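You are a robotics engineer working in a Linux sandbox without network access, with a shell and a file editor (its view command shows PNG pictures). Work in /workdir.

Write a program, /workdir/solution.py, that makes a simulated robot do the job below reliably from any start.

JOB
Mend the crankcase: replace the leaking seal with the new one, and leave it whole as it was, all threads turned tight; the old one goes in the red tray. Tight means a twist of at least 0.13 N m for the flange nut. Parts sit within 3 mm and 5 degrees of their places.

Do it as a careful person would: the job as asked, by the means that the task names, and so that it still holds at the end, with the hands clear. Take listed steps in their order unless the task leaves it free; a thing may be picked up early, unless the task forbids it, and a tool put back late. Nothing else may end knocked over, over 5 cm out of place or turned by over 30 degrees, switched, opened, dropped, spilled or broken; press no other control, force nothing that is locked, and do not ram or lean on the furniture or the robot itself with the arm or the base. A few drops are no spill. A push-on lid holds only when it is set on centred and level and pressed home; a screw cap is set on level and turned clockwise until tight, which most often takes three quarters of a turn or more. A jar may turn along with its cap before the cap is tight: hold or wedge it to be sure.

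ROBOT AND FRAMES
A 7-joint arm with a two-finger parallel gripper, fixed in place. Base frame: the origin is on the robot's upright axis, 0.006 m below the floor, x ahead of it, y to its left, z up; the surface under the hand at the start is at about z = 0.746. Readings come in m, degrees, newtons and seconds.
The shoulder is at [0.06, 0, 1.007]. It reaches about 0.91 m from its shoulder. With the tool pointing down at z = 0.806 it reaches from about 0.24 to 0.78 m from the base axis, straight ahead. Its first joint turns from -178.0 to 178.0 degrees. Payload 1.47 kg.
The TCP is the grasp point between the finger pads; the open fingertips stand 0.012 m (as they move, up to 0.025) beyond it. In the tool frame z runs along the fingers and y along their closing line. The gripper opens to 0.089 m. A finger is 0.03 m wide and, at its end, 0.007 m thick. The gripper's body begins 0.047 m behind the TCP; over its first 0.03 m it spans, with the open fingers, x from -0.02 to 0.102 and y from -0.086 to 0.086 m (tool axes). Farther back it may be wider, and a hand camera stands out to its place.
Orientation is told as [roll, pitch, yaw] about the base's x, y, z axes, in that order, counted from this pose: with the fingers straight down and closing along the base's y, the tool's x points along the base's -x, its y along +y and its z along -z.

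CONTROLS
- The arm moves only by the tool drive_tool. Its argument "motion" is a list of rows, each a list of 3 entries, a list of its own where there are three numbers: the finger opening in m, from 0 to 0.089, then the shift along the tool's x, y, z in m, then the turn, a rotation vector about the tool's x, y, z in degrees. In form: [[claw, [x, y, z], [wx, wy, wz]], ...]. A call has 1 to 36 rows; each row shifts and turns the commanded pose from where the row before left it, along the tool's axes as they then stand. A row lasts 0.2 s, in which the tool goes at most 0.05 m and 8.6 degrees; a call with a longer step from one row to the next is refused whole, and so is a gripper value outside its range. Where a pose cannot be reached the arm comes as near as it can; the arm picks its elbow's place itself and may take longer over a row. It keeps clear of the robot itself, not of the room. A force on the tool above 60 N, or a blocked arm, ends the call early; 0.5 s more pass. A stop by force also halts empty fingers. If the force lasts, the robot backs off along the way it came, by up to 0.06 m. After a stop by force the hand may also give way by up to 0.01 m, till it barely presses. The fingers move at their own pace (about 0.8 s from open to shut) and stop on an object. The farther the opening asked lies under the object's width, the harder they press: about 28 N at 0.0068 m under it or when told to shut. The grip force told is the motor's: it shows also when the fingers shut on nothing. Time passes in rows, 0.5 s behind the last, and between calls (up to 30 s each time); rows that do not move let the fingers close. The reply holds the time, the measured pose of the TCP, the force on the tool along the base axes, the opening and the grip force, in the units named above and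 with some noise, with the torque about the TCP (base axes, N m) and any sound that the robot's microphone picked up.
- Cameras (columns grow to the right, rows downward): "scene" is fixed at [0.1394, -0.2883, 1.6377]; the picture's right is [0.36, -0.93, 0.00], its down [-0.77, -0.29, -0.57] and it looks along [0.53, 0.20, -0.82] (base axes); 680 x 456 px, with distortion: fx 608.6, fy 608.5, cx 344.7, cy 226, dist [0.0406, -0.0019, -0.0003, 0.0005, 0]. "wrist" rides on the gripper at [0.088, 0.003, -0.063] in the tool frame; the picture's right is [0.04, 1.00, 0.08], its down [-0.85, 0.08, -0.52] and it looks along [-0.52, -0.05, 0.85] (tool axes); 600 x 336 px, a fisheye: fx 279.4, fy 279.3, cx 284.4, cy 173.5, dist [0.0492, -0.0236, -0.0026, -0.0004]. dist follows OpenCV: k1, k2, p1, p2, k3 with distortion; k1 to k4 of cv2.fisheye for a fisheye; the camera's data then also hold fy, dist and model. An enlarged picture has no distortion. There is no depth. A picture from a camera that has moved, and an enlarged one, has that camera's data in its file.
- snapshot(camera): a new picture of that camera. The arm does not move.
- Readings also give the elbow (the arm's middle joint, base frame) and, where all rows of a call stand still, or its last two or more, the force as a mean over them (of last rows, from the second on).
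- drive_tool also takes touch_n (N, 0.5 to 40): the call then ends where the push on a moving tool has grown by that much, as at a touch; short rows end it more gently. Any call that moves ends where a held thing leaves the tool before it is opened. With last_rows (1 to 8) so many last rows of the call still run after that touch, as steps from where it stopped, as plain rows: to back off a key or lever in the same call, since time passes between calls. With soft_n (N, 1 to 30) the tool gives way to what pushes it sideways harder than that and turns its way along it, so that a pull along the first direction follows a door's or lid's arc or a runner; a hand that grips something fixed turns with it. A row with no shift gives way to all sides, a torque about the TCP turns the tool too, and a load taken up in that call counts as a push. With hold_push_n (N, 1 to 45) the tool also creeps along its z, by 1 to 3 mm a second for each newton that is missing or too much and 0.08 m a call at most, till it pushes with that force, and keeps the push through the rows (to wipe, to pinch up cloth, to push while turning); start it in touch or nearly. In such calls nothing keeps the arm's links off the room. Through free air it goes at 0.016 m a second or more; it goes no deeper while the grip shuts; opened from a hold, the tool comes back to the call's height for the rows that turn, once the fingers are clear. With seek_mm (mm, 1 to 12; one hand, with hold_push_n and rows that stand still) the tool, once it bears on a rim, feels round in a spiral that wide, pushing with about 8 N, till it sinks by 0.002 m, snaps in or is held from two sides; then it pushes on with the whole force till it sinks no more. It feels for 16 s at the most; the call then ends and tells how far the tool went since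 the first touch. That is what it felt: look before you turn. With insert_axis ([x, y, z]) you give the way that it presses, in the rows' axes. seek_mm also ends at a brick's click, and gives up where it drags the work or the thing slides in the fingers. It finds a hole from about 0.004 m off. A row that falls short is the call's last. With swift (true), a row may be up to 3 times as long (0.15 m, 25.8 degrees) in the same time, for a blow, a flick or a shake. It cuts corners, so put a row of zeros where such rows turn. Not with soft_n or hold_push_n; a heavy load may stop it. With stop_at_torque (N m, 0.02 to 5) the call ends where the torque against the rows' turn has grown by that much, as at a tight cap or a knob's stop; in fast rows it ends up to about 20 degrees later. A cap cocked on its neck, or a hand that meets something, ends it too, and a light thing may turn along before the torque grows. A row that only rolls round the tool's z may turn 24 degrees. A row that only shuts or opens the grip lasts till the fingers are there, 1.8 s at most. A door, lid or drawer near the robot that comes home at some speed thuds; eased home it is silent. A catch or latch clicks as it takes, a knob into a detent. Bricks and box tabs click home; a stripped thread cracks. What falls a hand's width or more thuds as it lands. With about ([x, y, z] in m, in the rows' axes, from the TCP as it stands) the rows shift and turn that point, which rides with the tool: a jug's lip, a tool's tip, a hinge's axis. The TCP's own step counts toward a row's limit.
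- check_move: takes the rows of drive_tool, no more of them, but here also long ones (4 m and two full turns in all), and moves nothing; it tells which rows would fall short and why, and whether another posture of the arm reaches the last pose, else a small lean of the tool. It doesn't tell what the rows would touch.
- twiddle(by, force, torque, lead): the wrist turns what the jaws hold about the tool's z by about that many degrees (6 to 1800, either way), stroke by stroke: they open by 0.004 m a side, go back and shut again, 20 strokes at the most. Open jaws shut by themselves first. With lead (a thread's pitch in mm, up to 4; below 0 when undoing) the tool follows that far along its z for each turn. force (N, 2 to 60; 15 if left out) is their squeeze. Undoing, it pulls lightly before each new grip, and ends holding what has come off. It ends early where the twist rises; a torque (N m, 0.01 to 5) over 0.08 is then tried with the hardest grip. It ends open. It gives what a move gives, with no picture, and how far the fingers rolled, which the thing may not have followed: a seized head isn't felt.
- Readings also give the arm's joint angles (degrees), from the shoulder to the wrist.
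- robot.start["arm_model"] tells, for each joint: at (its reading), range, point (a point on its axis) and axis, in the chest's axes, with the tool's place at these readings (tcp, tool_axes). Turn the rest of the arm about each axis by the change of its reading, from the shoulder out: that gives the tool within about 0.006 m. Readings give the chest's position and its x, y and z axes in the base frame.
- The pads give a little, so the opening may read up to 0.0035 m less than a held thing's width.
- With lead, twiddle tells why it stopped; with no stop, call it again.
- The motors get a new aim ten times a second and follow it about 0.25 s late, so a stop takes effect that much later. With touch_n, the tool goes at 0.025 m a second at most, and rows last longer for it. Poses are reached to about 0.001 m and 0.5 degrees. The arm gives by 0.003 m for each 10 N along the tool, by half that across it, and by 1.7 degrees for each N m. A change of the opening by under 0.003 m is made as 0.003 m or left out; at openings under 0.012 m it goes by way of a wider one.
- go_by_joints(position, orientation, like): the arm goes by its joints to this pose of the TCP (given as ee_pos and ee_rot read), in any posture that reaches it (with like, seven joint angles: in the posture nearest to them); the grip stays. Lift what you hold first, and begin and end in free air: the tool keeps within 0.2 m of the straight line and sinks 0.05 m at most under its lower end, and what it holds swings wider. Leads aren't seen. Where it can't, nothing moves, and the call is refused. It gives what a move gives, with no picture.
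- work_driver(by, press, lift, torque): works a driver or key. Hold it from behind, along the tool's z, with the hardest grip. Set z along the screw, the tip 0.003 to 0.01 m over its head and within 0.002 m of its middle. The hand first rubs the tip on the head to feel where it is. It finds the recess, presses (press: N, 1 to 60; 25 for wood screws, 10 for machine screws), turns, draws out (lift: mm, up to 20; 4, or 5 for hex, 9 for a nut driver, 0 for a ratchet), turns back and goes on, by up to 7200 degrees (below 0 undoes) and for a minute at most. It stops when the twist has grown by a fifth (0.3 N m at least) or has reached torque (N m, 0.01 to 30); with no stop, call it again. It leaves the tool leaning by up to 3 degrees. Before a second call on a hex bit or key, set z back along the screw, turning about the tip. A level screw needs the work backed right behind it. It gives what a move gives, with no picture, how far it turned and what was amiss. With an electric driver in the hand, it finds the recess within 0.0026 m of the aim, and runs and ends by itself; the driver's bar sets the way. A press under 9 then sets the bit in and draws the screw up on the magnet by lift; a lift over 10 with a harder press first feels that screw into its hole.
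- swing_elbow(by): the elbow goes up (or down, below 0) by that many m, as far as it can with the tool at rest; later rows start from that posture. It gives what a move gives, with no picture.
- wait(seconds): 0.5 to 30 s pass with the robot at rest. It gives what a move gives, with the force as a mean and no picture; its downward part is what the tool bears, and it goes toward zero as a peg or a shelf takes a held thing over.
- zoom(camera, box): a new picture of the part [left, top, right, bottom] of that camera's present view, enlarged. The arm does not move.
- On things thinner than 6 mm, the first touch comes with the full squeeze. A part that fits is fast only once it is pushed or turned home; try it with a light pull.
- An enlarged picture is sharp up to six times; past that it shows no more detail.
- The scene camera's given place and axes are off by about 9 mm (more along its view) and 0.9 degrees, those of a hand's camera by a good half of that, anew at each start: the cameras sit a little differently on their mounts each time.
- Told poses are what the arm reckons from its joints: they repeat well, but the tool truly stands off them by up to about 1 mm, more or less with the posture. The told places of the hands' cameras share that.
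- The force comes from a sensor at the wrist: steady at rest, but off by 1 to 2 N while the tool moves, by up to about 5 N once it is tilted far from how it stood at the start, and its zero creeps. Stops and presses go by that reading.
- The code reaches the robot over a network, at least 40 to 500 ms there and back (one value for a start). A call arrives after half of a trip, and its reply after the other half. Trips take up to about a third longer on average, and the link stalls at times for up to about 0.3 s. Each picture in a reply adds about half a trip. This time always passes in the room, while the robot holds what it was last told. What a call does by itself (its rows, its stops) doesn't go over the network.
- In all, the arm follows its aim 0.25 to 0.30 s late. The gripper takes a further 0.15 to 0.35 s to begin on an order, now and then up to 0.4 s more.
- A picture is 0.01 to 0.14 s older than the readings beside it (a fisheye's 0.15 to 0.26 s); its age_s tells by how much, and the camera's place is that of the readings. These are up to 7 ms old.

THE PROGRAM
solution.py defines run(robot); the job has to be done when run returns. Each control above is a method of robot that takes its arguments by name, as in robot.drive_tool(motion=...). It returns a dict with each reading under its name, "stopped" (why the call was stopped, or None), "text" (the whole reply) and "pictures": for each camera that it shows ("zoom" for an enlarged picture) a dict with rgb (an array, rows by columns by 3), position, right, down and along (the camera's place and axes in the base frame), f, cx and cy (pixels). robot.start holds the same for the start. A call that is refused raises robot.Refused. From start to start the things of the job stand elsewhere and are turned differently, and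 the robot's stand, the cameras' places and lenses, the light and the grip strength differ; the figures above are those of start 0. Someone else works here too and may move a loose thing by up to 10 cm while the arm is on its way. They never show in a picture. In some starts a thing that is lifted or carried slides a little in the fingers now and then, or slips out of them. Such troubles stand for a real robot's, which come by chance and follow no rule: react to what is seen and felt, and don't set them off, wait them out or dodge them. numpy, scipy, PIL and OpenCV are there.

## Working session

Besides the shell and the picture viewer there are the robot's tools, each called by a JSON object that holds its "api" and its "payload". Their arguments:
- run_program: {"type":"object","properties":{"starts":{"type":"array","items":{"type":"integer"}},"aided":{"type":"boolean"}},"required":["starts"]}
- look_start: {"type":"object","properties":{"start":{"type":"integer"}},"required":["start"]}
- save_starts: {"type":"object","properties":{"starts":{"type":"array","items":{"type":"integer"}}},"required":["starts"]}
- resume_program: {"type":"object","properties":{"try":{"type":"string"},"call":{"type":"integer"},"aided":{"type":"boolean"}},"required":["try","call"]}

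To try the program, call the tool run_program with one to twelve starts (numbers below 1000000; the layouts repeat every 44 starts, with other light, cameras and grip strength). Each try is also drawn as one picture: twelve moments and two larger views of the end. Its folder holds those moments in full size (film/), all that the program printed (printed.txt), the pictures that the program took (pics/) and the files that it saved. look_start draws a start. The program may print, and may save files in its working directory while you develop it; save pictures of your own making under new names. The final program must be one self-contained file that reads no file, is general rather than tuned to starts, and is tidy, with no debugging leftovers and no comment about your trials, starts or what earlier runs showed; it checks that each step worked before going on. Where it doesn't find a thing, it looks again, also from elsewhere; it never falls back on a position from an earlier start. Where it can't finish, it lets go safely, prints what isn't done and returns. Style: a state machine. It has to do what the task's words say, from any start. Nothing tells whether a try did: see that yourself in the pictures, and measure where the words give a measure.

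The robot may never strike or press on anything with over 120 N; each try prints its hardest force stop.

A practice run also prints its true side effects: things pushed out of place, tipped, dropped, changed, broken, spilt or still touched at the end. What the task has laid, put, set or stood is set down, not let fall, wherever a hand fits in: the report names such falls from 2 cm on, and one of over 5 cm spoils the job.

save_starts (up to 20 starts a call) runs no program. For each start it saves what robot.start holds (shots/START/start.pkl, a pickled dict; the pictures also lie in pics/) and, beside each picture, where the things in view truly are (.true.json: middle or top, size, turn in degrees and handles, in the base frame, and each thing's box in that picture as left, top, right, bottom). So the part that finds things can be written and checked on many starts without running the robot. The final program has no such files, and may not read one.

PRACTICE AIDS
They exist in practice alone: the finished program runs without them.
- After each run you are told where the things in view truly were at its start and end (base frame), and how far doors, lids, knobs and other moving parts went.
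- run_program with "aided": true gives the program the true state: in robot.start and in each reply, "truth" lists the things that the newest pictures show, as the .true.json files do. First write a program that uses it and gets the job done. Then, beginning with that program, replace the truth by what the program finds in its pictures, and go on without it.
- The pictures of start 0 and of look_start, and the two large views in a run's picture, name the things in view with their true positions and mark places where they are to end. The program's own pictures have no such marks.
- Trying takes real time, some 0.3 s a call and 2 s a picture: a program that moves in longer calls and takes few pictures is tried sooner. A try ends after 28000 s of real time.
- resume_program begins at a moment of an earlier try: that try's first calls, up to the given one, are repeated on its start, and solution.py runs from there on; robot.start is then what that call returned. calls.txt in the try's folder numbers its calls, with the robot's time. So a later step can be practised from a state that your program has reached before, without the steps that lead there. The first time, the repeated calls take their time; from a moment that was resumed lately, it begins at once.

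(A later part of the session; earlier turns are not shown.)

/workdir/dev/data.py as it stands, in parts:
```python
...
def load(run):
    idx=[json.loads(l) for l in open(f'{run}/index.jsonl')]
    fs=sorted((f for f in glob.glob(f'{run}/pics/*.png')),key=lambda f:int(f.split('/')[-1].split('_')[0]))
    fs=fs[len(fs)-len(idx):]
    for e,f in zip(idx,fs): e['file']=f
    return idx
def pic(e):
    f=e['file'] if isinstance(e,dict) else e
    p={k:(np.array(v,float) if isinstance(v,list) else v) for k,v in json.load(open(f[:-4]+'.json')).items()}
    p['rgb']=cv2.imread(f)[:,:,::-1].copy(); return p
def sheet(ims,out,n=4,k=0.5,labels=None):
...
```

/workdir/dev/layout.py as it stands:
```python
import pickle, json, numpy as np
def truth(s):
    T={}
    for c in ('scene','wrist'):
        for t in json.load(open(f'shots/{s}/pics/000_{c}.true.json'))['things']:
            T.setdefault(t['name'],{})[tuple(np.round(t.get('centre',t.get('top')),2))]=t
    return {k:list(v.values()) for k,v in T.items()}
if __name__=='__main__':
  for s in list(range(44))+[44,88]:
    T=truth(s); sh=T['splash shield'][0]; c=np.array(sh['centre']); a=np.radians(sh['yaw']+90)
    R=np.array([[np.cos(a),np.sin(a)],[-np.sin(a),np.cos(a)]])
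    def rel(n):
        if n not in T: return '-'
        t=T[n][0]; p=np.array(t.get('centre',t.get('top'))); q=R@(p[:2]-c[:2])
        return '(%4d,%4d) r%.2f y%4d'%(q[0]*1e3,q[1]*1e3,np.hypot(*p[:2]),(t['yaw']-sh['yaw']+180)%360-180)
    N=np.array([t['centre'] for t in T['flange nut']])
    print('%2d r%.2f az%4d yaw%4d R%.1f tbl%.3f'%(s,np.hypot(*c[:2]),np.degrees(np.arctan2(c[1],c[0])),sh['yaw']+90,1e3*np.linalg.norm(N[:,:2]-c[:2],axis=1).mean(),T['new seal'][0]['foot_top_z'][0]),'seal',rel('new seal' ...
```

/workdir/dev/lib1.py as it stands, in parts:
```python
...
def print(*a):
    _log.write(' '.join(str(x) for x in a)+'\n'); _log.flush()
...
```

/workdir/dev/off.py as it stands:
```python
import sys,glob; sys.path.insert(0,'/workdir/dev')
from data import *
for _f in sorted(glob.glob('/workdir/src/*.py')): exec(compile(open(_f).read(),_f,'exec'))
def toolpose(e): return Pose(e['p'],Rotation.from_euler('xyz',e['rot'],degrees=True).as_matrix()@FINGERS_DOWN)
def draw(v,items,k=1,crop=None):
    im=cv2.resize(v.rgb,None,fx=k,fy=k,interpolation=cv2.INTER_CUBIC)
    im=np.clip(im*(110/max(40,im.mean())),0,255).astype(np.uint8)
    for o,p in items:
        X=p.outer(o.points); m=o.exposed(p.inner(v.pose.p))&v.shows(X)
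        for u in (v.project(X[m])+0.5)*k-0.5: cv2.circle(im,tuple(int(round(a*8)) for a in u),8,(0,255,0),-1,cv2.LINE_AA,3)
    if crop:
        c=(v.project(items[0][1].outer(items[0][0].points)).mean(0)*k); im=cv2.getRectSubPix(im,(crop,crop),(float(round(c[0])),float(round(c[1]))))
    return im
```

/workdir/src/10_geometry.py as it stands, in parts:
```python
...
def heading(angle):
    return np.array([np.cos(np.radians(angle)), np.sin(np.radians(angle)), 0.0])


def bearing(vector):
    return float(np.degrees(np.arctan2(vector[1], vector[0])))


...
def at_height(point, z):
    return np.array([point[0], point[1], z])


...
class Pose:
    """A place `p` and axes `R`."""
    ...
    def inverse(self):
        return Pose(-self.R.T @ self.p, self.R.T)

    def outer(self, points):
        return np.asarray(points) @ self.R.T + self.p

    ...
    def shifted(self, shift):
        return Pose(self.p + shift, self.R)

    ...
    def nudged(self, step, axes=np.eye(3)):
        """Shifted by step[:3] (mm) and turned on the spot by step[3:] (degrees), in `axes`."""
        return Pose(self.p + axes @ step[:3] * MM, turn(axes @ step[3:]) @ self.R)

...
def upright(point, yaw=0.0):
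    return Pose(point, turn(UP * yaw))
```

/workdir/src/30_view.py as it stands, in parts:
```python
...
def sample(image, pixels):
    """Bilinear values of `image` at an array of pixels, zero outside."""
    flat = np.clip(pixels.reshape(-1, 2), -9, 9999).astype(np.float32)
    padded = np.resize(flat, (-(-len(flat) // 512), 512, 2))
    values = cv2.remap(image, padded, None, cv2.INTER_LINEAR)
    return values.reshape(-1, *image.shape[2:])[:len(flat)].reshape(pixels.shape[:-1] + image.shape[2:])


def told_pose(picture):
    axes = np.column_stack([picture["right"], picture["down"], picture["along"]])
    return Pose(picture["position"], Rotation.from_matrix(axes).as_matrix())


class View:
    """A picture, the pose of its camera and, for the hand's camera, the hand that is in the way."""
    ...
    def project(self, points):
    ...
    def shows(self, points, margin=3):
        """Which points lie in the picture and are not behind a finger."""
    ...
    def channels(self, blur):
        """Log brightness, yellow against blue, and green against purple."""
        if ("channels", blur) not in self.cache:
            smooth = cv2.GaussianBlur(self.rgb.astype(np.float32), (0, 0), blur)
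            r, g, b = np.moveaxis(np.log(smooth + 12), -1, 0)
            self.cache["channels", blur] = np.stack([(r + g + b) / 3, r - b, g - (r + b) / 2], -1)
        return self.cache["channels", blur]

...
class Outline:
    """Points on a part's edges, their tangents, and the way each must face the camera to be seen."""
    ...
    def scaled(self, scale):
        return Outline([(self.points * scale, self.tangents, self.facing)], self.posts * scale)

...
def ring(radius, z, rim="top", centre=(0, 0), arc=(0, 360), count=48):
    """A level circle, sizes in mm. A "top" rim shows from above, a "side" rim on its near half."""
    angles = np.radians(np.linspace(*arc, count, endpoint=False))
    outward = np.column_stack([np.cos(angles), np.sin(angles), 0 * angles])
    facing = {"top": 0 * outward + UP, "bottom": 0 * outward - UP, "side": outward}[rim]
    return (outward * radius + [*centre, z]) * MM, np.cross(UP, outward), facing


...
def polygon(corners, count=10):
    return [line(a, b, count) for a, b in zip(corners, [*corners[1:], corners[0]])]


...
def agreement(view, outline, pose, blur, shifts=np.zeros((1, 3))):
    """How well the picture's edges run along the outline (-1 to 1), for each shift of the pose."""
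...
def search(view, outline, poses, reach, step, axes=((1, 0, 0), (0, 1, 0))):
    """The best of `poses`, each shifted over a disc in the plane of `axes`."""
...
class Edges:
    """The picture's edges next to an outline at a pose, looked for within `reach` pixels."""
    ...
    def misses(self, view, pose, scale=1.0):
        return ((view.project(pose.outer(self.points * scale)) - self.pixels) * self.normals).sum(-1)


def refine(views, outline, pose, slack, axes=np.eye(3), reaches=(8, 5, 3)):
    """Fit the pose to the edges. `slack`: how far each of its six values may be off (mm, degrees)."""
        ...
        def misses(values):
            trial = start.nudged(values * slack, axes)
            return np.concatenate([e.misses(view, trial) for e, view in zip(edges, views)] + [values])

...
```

View /workdir/view/m.png

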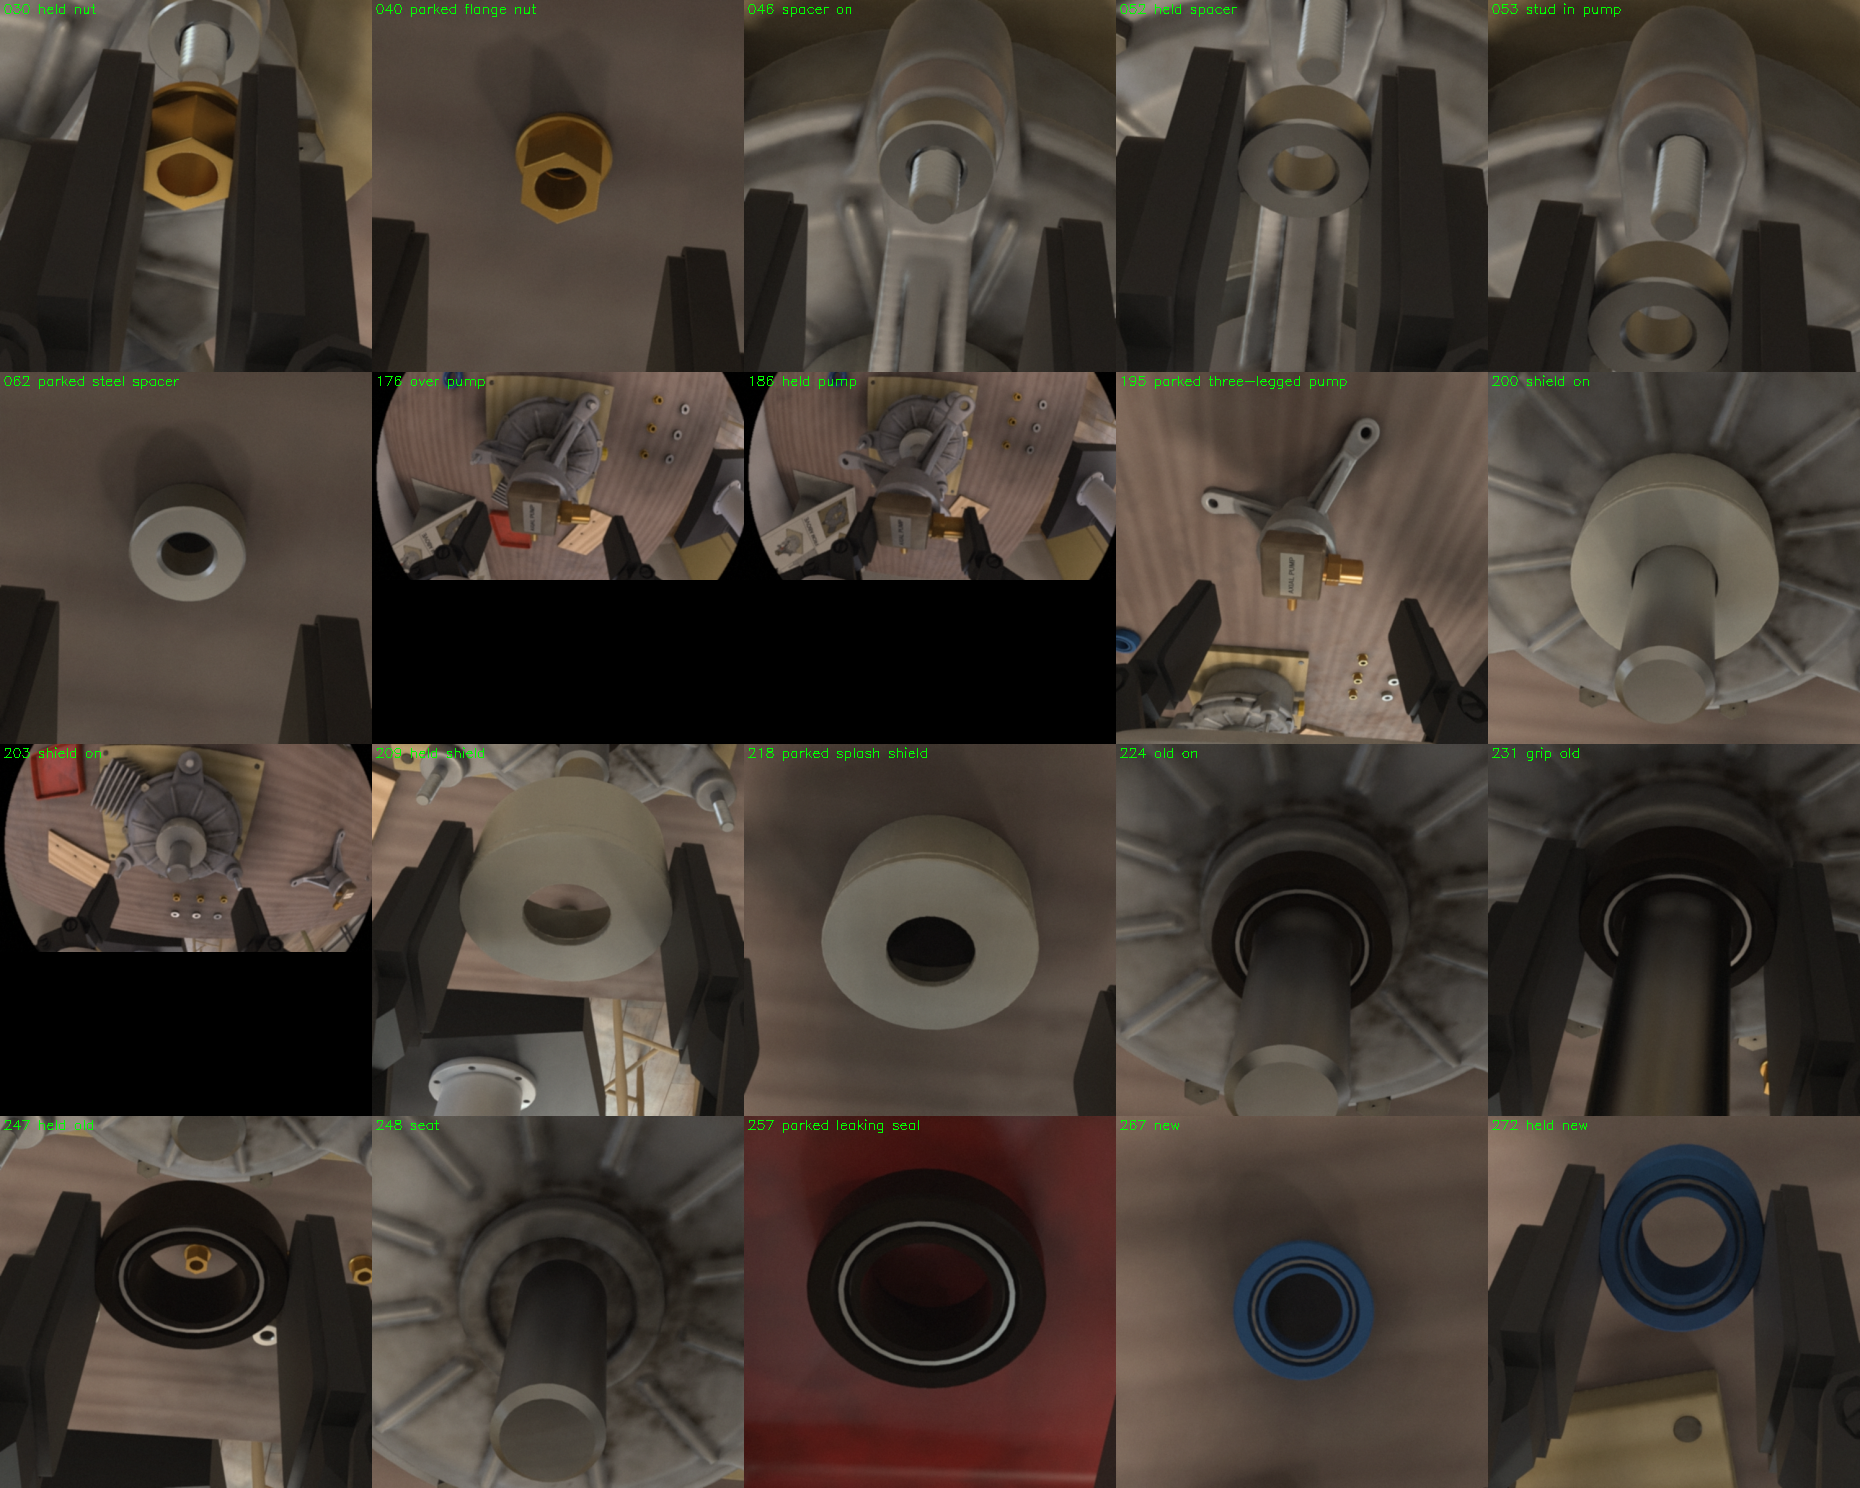

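```bash
cd /workdir && cat > dev/dims.py <<'E'
from off import *
from layout import truth
COR={1:np.array([3.19,1.04,-5.3,0.3,0.04,-0.02]),8:np.array([-4.11,6.88,1.7,-0.07,0.09,-0.05])}
def setup(st):
    es=[e for e in load(f'runs/009_start{st}') if e['tag'].startswith('cal')]
    ms=[toolpose(e).inverse()@told_pose(pic(e)) for e in es]
    told=Pose(np.mean([m.p for m in ms],0),Rotation.from_matrix([m.R for m in ms]).mean().as_matrix())
    T=truth(st); N=np.array([t['centre'] for t in T['flange nut']]); c=N.mean(0); s=np.linalg.norm(N-c,axis=1).mean()/0.0885
    return told,s,upright(at_height(c,c[2]-0.09655*s),T['splash shield'][0]['yaw']+90)
S={st:setup(st) for st in COR}
def get(run,n):
    st=int(run.split('start')[1]); e=[e for e in load('runs/'+run) if int(e['file'].split('/')[-1][:3])==n][0]
    p=pic(e); told=S[st][0]; tool=told_pose(p)@told.inverse()
    v=View(p,tool@told.nudged(COR[st]),tool,e['w']); v.e=e; v.s=S[st][1]; v.case=S[st][2]; return v
def rect(v,pose,z,half,k=10,step=5):
    a=np.arange(-half*k,half*k+1)/k; y,x=np.meshgrid(-a,a,indexing='ij')
    im=sample(v.rgb,v.project(pose.outer(np.stack([x,y,0*x+z],-1)*MM*v.s))).copy()
    im=np.clip(im*(120/max(30,im.mean())),0,255).astype(np.uint8)
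    for gx in range(-(half//step)*step,half+1,step):
        for gy in range(-(half//step)*step,half+1,step): cv2.circle(im,(int((gx+half)*k),int((gy+half)*k)),2 if gx==0==gy else 1,(255,0,0) if gx==0 or gy==0 else (0,255,0),-1)
    return im
def profile(v,pose,z,rmax,arc=(0,360)):
    r=np.arange(1,rmax,0.05); a=np.radians(np.arange(*arc,2.0))
    X=pose.outer(np.stack([r[:,None]*np.cos(a),r[:,None]*np.sin(a),np.full((len(r),len(a)),z)],-1)*MM*v.s)
    c=sample(v.channels(1.0),v.project(X)); g=np.linalg.norm(np.gradient(c,axis=0),axis=-1)*v.shows(X); g=ndimage.gaussian_filter1d(g.mean(1),1.5)*20
    return [(round(float(r[i]),2),round(float(g[i]),2)) for i in range(1,len(r)-1) if g[i]>g[i-1] and g[i]>=g[i+1] and g[i]>0.25*g.max()]
if __name__=='__main__':
    for name,R,H,L in (('steel spacer',9.5,7.5,[('011_start1',62),('011_start1',117),('011_start8',62),('011_start8',118),('011_start1',46),('011_start8',46)]),
        ('flange nut',4.15,10.6,[('011_start1',40),('011_start1',97),('011_start8',40)]),
        ('splash shield',27.5,24,[('012_start1',218),('011_start1',200),('011_start8',202)]),
        ('leaking seal',19.5,13.5,[('012_start1',224),('012_start1',257)]),('new seal',19.5,13.5,[('013_start1',267),('013_start1',279),('016_start1',328)])):
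        for run,n in L:
            v=get(run,n); ts=[t for t in v.e['truth'] if t['name']==name]; t=min(ts,key=lambda t:np.linalg.norm(v.project(np.array(t['centre']))-300))
            g=np.array(t['centre'])-UP*H/2*MM*v.s; O=Outline([ring(R,H,count=90)]).scaled(v.s)
            q=search(v,O,[upright(g)],0.002,0.0004)
            sc=1
            for reach in (10,6,4):
                E=Edges(v,O.scaled(sc),q,reach); x=least_squares(lambda x:E.misses(v,q.shifted(np.r_[x[:2],0]*MM),1+x[2]/100),np.zeros(3),loss='soft_l1').x; q=q.shifted(np.r_[x[:2],0]*MM); sc*=1+x[2]/100
            b=bearing(v.pose.p-q.p)
            print(name,run,n,'off',np.round(v.tool.R.T@(q.p-g)*1e3,1)[:2],'R',round(R*sc,2),profile(v,q,H,R*1.15 if R>5 else 9),'| z0',profile(v,q,0,R*1.15 if R>5 else 10,(b-60,b+60))[-3:])
E
python3 dev/dims.py
cd /workdir && python3 - <<'E'
import sys; sys.path.insert(0,'dev')
from dims import *
ims=[]
for run,n in (('009_start1',7),('009_start1',14),('009_start1',21),('009_start8',11)):
    v=get(run,n); ims.append(rect(v,v.case,176.9,50,4.6,10))
for run,n in (('009_start1',7),('009_start1',14),('009_start1',21),('009_start8',11)):
    v=get(run,n); ims.append(rect(v,v.case,83.7,115,2,10))
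sheet(ims,'view/m.png',4,1)
E
```

```text
steel spacer 011_start1 62 off [-0.1 -0.1] R 9.46 [(4.2, 1.91), (9.45, 1.23)] | z0 [(4.7, 0.82), (9.05, 0.42), (9.45, 0.28)]
steel spacer 011_start1 117 off [-0.1  0.2] R 9.44 [(4.2, 1.96), (9.45, 1.16)] | z0 [(4.75, 0.77), (9.05, 0.43), (9.45, 0.26)]
steel spacer 011_start8 62 off [-2.1  0.4] R 9.5 [] | z0 []
steel spacer 011_start8 118 off [-2.1  0.4] R 9.5 [] | z0 []
steel spacer 011_start1 46 off [0.3 0.6] R 9.4 [(3.9, 1.38), (4.3, 0.82), (4.85, 0.38), (8.8, 0.4), (9.45, 0.55)] | z0 [(3.75, 0.53), (4.55, 0.73), (9.05, 0.46)]
steel spacer 011_start8 46 off [-1.6  1.3] R 9.32 [(1.65, 0.41), (2.65, 0.55), (3.75, 0.31), (4.55, 0.78), (5.15, 0.45), (9.45, 0.74), (10.2, 0.47)] | z0 [(4.2, 0.6), (4.95, 0.82), (9.8, 0.46)]
flange nut 011_start1 40 off [-0.  -0.1] R 4.03 [(4.1, 1.76), (6.35, 0.79)] | z0 [(6.65, 1.08), (7.4, 1.15), (7.95, 1.24)]
flange nut 011_start1 97 off [ 0.1 -0.1] R 4.03 [(4.1, 1.77), (6.35, 0.77)] | z0 [(6.65, 1.05), (7.4, 1.17), (7.95, 1.24)]
flange nut 011_start8 40 off [-2.1  0.4] R 4.15 [] | z0 []
splash shield 012_start1 218 off [-0.1 -0.1] R 27.05 [(11.05, 1.51), (26.9, 0.42)] | z0 [(14.85, 0.17), (15.55, 0.2), (26.85, 0.48)]
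splash shield 011_start1 200 off [-0.6 -0. ] R 27.14 [(10.7, 0.39), (11.35, 0.53), (27.1, 0.46)] | z0 [(27.0, 0.76)]
splash shield 011_start8 202 off [-1.7  1. ] R 27.27 [(6.35, 0.09), (27.3, 0.36)] | z0 [(27.75, 0.67)]
leaking seal 012_start1 224 off [0.4 0.3] R 19.16 [(13.25, 1.56), (14.3, 1.6), (19.15, 0.65)] | z0 [(6.1, 0.94), (7.3, 1.14), (16.7, 0.51)]
leaking seal 012_start1 257 off [1.6 0.2] R 19.14 [(13.2, 3.02), (14.25, 3.31), (19.1, 1.11)] | z0 [(5.0, 1.26), (6.15, 1.43), (16.3, 0.69)]
new seal 013_start1 267 off [-0.2  0.4] R 19.47 [(10.6, 0.98), (12.5, 0.92), (13.3, 1.51), (14.45, 1.46), (15.4, 0.84), (19.45, 1.07)] | z0 [(13.55, 1.1), (14.2, 0.82), (19.15, 0.88)]
new seal 013_start1 279 off [0.4 0.8] R 19.26 [(10.5, 0.87), (12.35, 0.79), (13.25, 1.91), (14.3, 2.03), (15.25, 0.86), (19.25, 1.01)] | z0 [(7.15, 1.05), (7.8, 0.85), (16.85, 0.55)]
new seal 016_start1 328 off [-0.2 -0. ] R 19.33 [(12.4, 0.41), (13.3, 1.21), (14.35, 1.24), (15.3, 0.69), (19.3, 0.61)] | z0 [(8.25, 0.9), (17.2, 0.52), (21.95, 0.27)]
```

View /workdir/view/m.png

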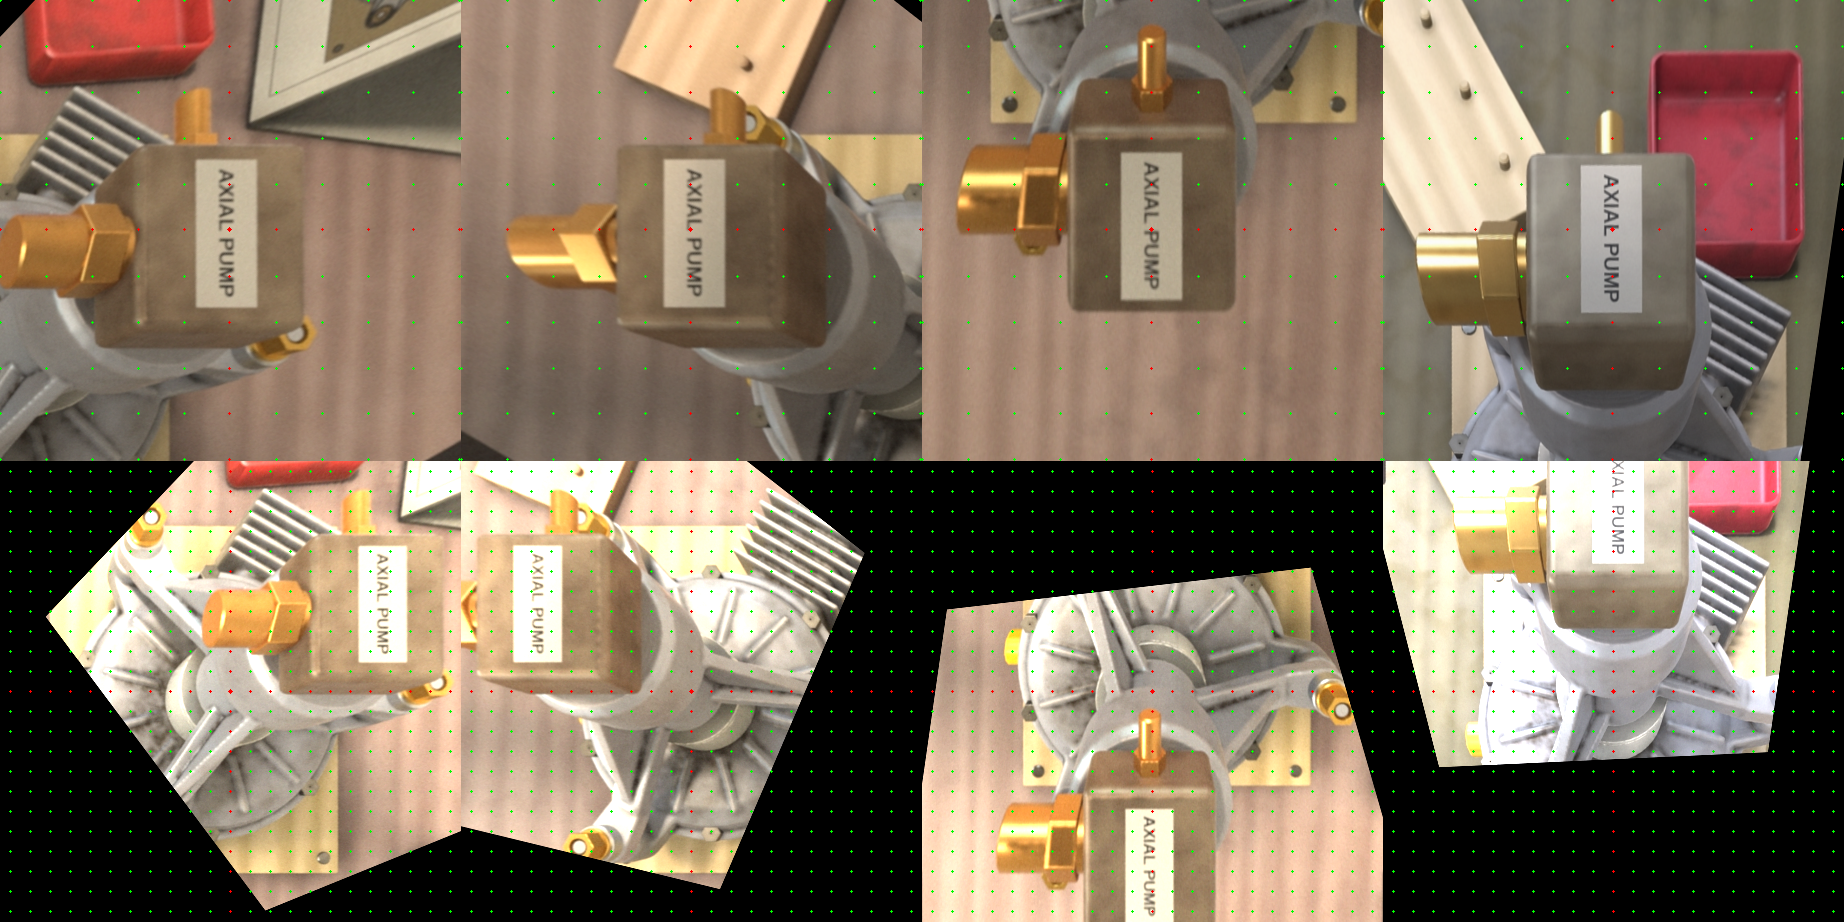

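```bash
cd /workdir && python3 - <<'E'
import sys; sys.path.insert(0,'dev')
from dims import *
ims=[]
for run,n,name,R,H in (('011_start8',62,'steel spacer',9.5,7.5),('011_start8',46,'steel spacer',9.5,7.5),('009_start8',166,'steel spacer',9.5,7.5),('009_start8',149,'steel spacer',9.5,7.5),('009_start8',33,'flange nut',4.1,10.6)):
    v=get(run,n); print(v.e['p'],v.tool.p.round(4),v.e['w'],v.s,v.case.p)
    ts=[t for t in v.e['truth'] if t['name']==name]; t=min(ts,key=lambda t:np.linalg.norm(v.project(np.array(t['centre']))-300)); print(t['centre'])
    ims.append(draw(v,[(Outline([ring(R,H/2)]).scaled(v.s),upright(t['centre']))]))
sheet(ims,'view/m.png',5,0.6)
E
```

```text
[0.3503, 0.0259, 0.8081] [0.3503 0.0259 0.8084] 0.03 1.039192523007464 [0.57566667 0.07       0.74766596]
[0.546, -0.017, 0.838]
[0.6657, 0.0882, 0.8933] [0.6656 0.0883 0.8935] 0.03 1.039192523007464 [0.57566667 0.07       0.74766596]
[0.666, 0.088, 0.838]
[0.3205, 0.0203, 0.8065] [0.3204 0.0206 0.8076] 0.03 1.039192523007464 [0.57566667 0.07       0.74766596]
[0.321, 0.02, 0.751]
[0.6657, 0.088, 0.893] [0.6656 0.0882 0.8931] 0.03 1.039192523007464 [0.57566667 0.07       0.74766596]
[0.666, 0.088, 0.838]
[0.666, 0.088, 0.9978] [0.6662 0.0879 0.9978] 0.0252 1.039192523007464 [0.57566667 0.07       0.74766596]
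[0.666, 0.088, 0.848]
```

View /workdir/view/m.png

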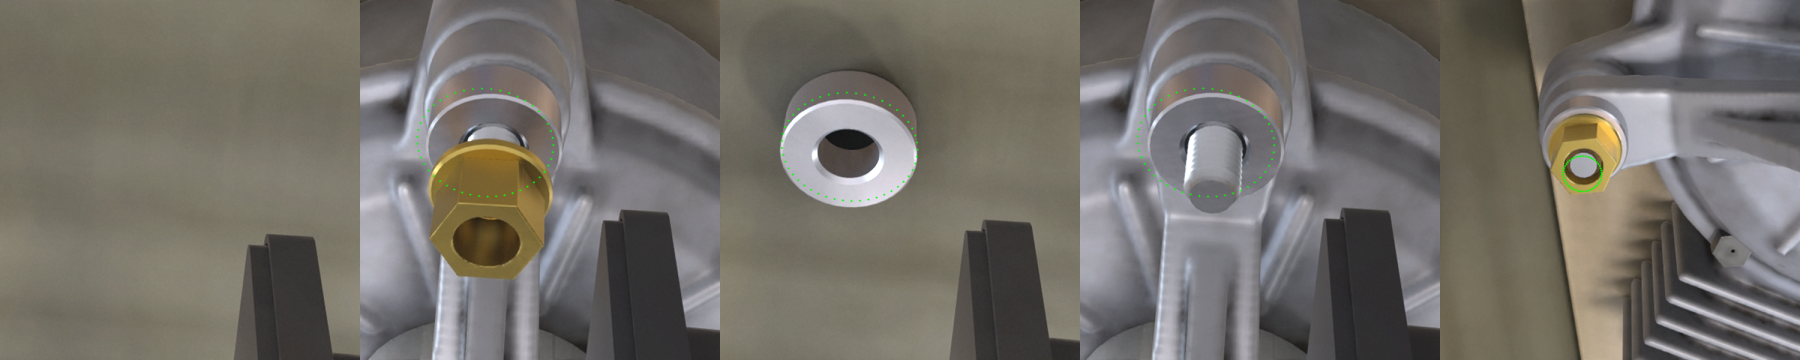

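```bash
cd /workdir && python3 - <<'E'
import sys; sys.path.insert(0,'dev')
from dims import *
for st,ns in ((1,(7,10,14,17,21,24)),(8,(7,11,14,18,22,25))):
    vs=[get(f'009_start{st}',n) for n in ns]; s=vs[0].s
    O=Outline(polygon([(6.7,16,175.5),(-6.7,16,175.5),(-6.7,-16,175.5),(6.7,-16,175.5)],16)).scaled(s)
    q=refine(vs,O,vs[0].case,[3,3,5,0,0,3]); print(st,np.round((q.p-vs[0].case.p)*1e3,2),q.yaw-vs[0].case.yaw,[agreement(v,O,q,1.5).round(2) for v in vs])
v=get('011_start1',195); t=[t for t in v.e['truth'] if t['name']=='three-legged pump'][0]; print(t)
t0=truth(1)['three-legged pump'][0]; print(t0)
P0=upright(t0['centre'],t0['yaw']); P=upright(t['centre'],t['yaw'])@P0.inverse()@v.case
ims=[rect(v,P,83.7,105,3,10)]
ims.append(rect(v,P@upright(heading(240)*0.0885*v.s,240),83.7,45,7,5))
v=get('011_start1',53); ims.append(rect(v,v.case@upright(heading(0)*0.0885*v.s,0),83.7,21,15,5))
v=get('011_start1',203); ims.append(rect(v,v.case,12,157,2,20))
ims.append(rect(v,v.case,50,105,3,10))
v=get('012_start1',248); ims.append(rect(v,v.case,135,21,15,5)); print(profile(v,v.case,135,13))
sheet(ims,'view/m.png',3,1)
E
```

```text
1 [-0.15 -0.18  0.49] 0.06455360097468699 [array([0.97]), array([0.95]), array([0.97]), array([0.96]), array([0.98]), array([0.97])]
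8 [-0.19 -1.35  1.02] 0.10266802699961097 [array([0.97]), array([0.96]), array([0.97]), array([0.96]), array([0.99]), array([0.97])]
{'name': 'three-legged pump', 'centre': [0.458, -0.495, 0.786], 'size': [0.172, 0.152, 0.102], 'yaw': -101.0, 'tilt': 0, 'foot_top_z': [0.735, 0.837]}
{'name': 'three-legged pump', 'centre': [0.587, -0.184, 0.857], 'size': [0.172, 0.152, 0.102], 'yaw': -101.0, 'tilt': 0, 'foot_top_z': [0.806, 0.908], 'box': [171, 152, 274, 248]}
[(8.7, 0.56), (11.65, 0.3)]
```

View /workdir/view/m.png

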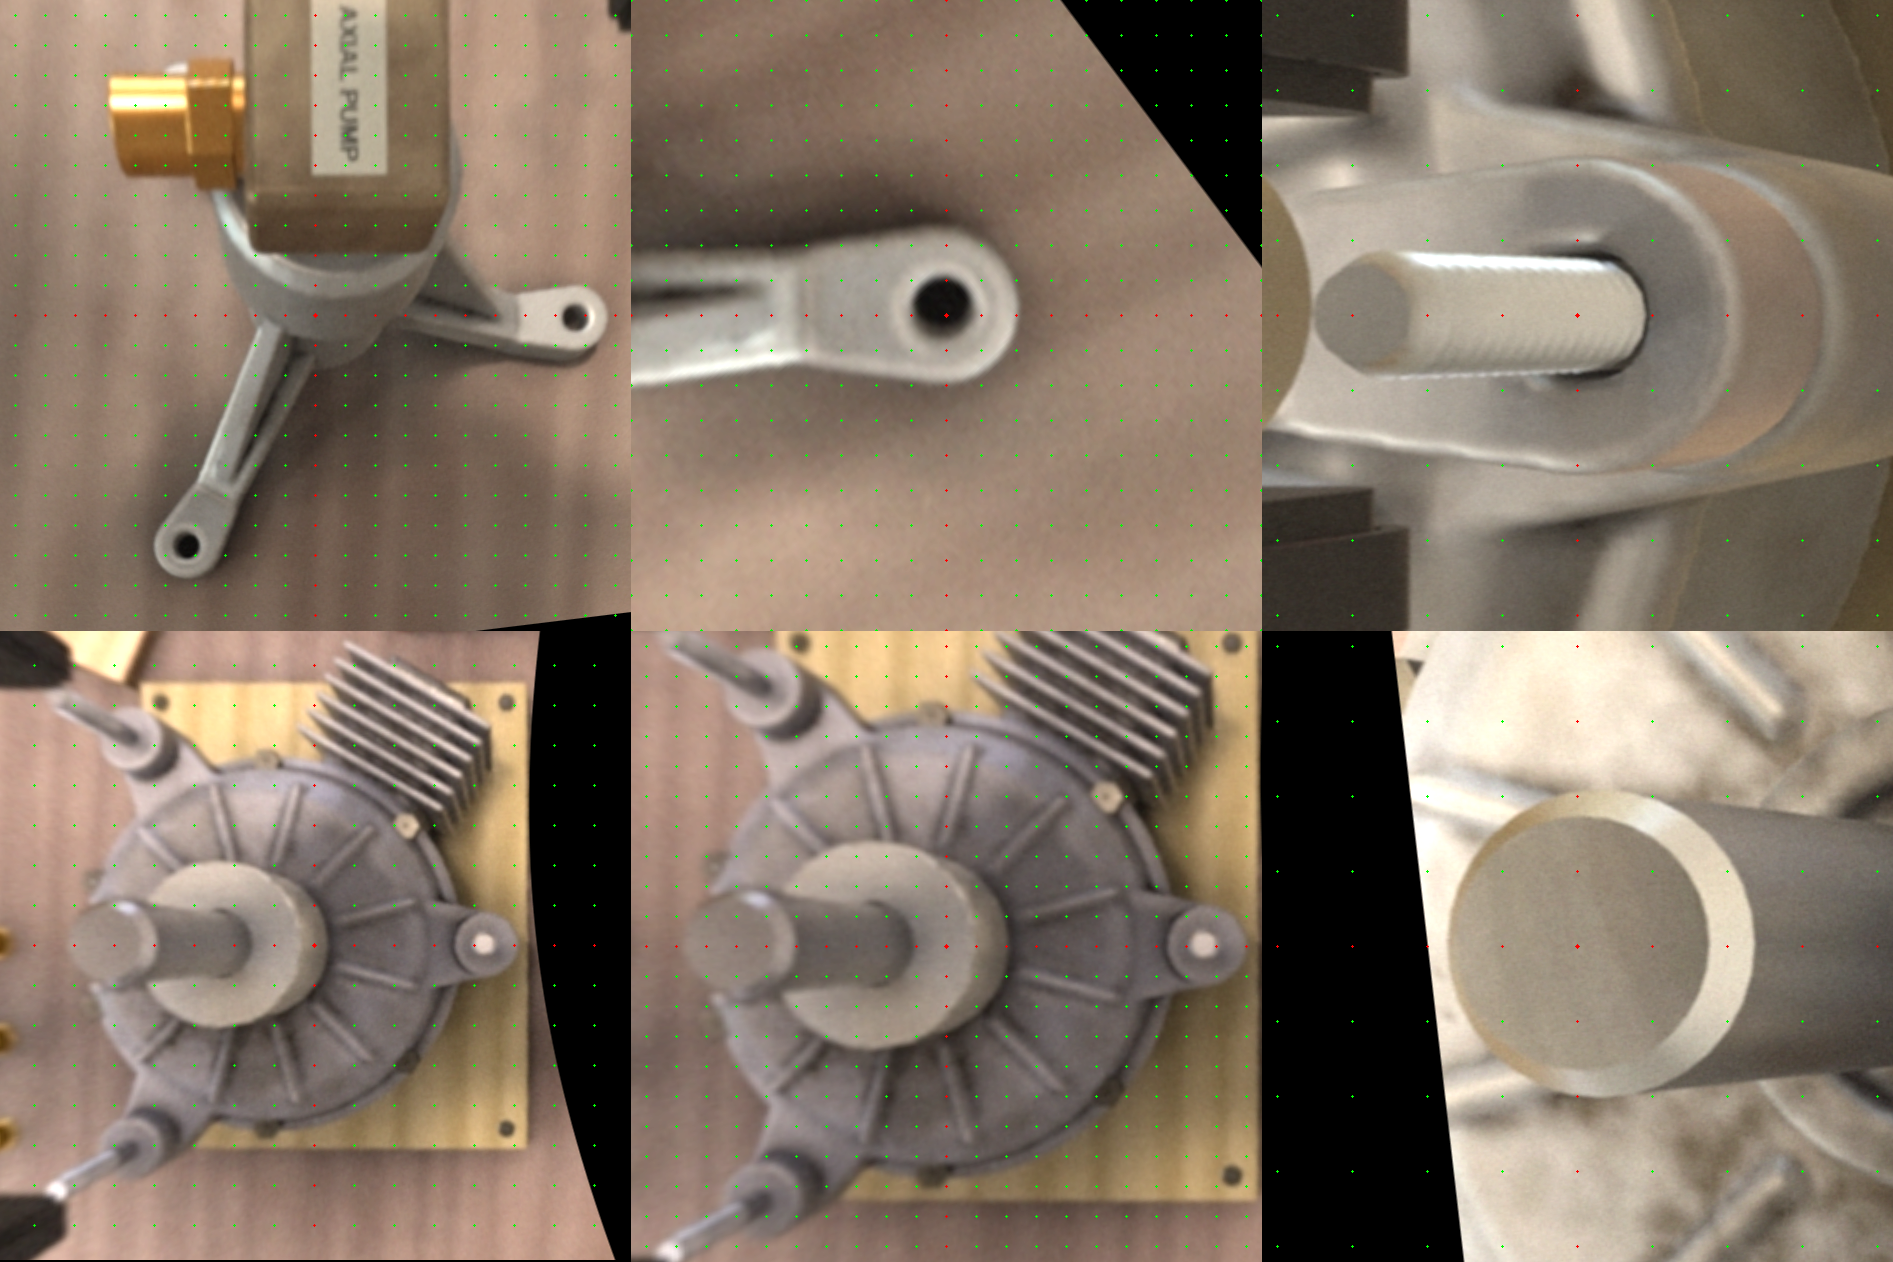

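```bash
cd /workdir
python3 - <<'E'
import sys,pickle; sys.path.insert(0,'dev')
from dims import *
ims=[]
for st in range(0,48,2):
    d=pickle.load(open(f'shots/{st}/start.pkl','rb')); T=truth(st)
    N=np.array([t['centre'] for t in T['flange nut']]); c=np.array(T['splash shield'][0]['centre']); s=np.linalg.norm((N-c)[:,:2],axis=1).mean()/0.0885
    case=upright(at_height(c,N[0,2]-0.09655*s),T['splash shield'][0]['yaw']+90)
    v=View(d['pictures']['scene'])
    O=Outline(polygon([(-87,-102,12),(106,-102,12),(106,131,12),(-87,131,12)],8)).scaled(s)
    ims.append(draw(v,[(O,case)],1.5,300))
sheet(ims,'view/m.png',6,1,list(range(0,48,2)))
for st in range(0,44,3):
    T=truth(st); print(st,T.get('leaflet'),T['red tray'][0]['size'])
E
```

```text
0 None [0.117, 0.081]
3 None [0.114, 0.091]
6 None [0.106, 0.08]
9 None [0.122, 0.088]
12 None [0.112, 0.078]
15 None [0.117, 0.087]
18 None [0.112, 0.09]
21 None [0.116, 0.079]
24 None [0.114, 0.09]
27 None [0.12, 0.088]
30 None [0.113, 0.078]
33 None [0.108, 0.082]
36 None [0.109, 0.086]
39 None [0.108, 0.08]
42 None [0.116, 0.086]
```

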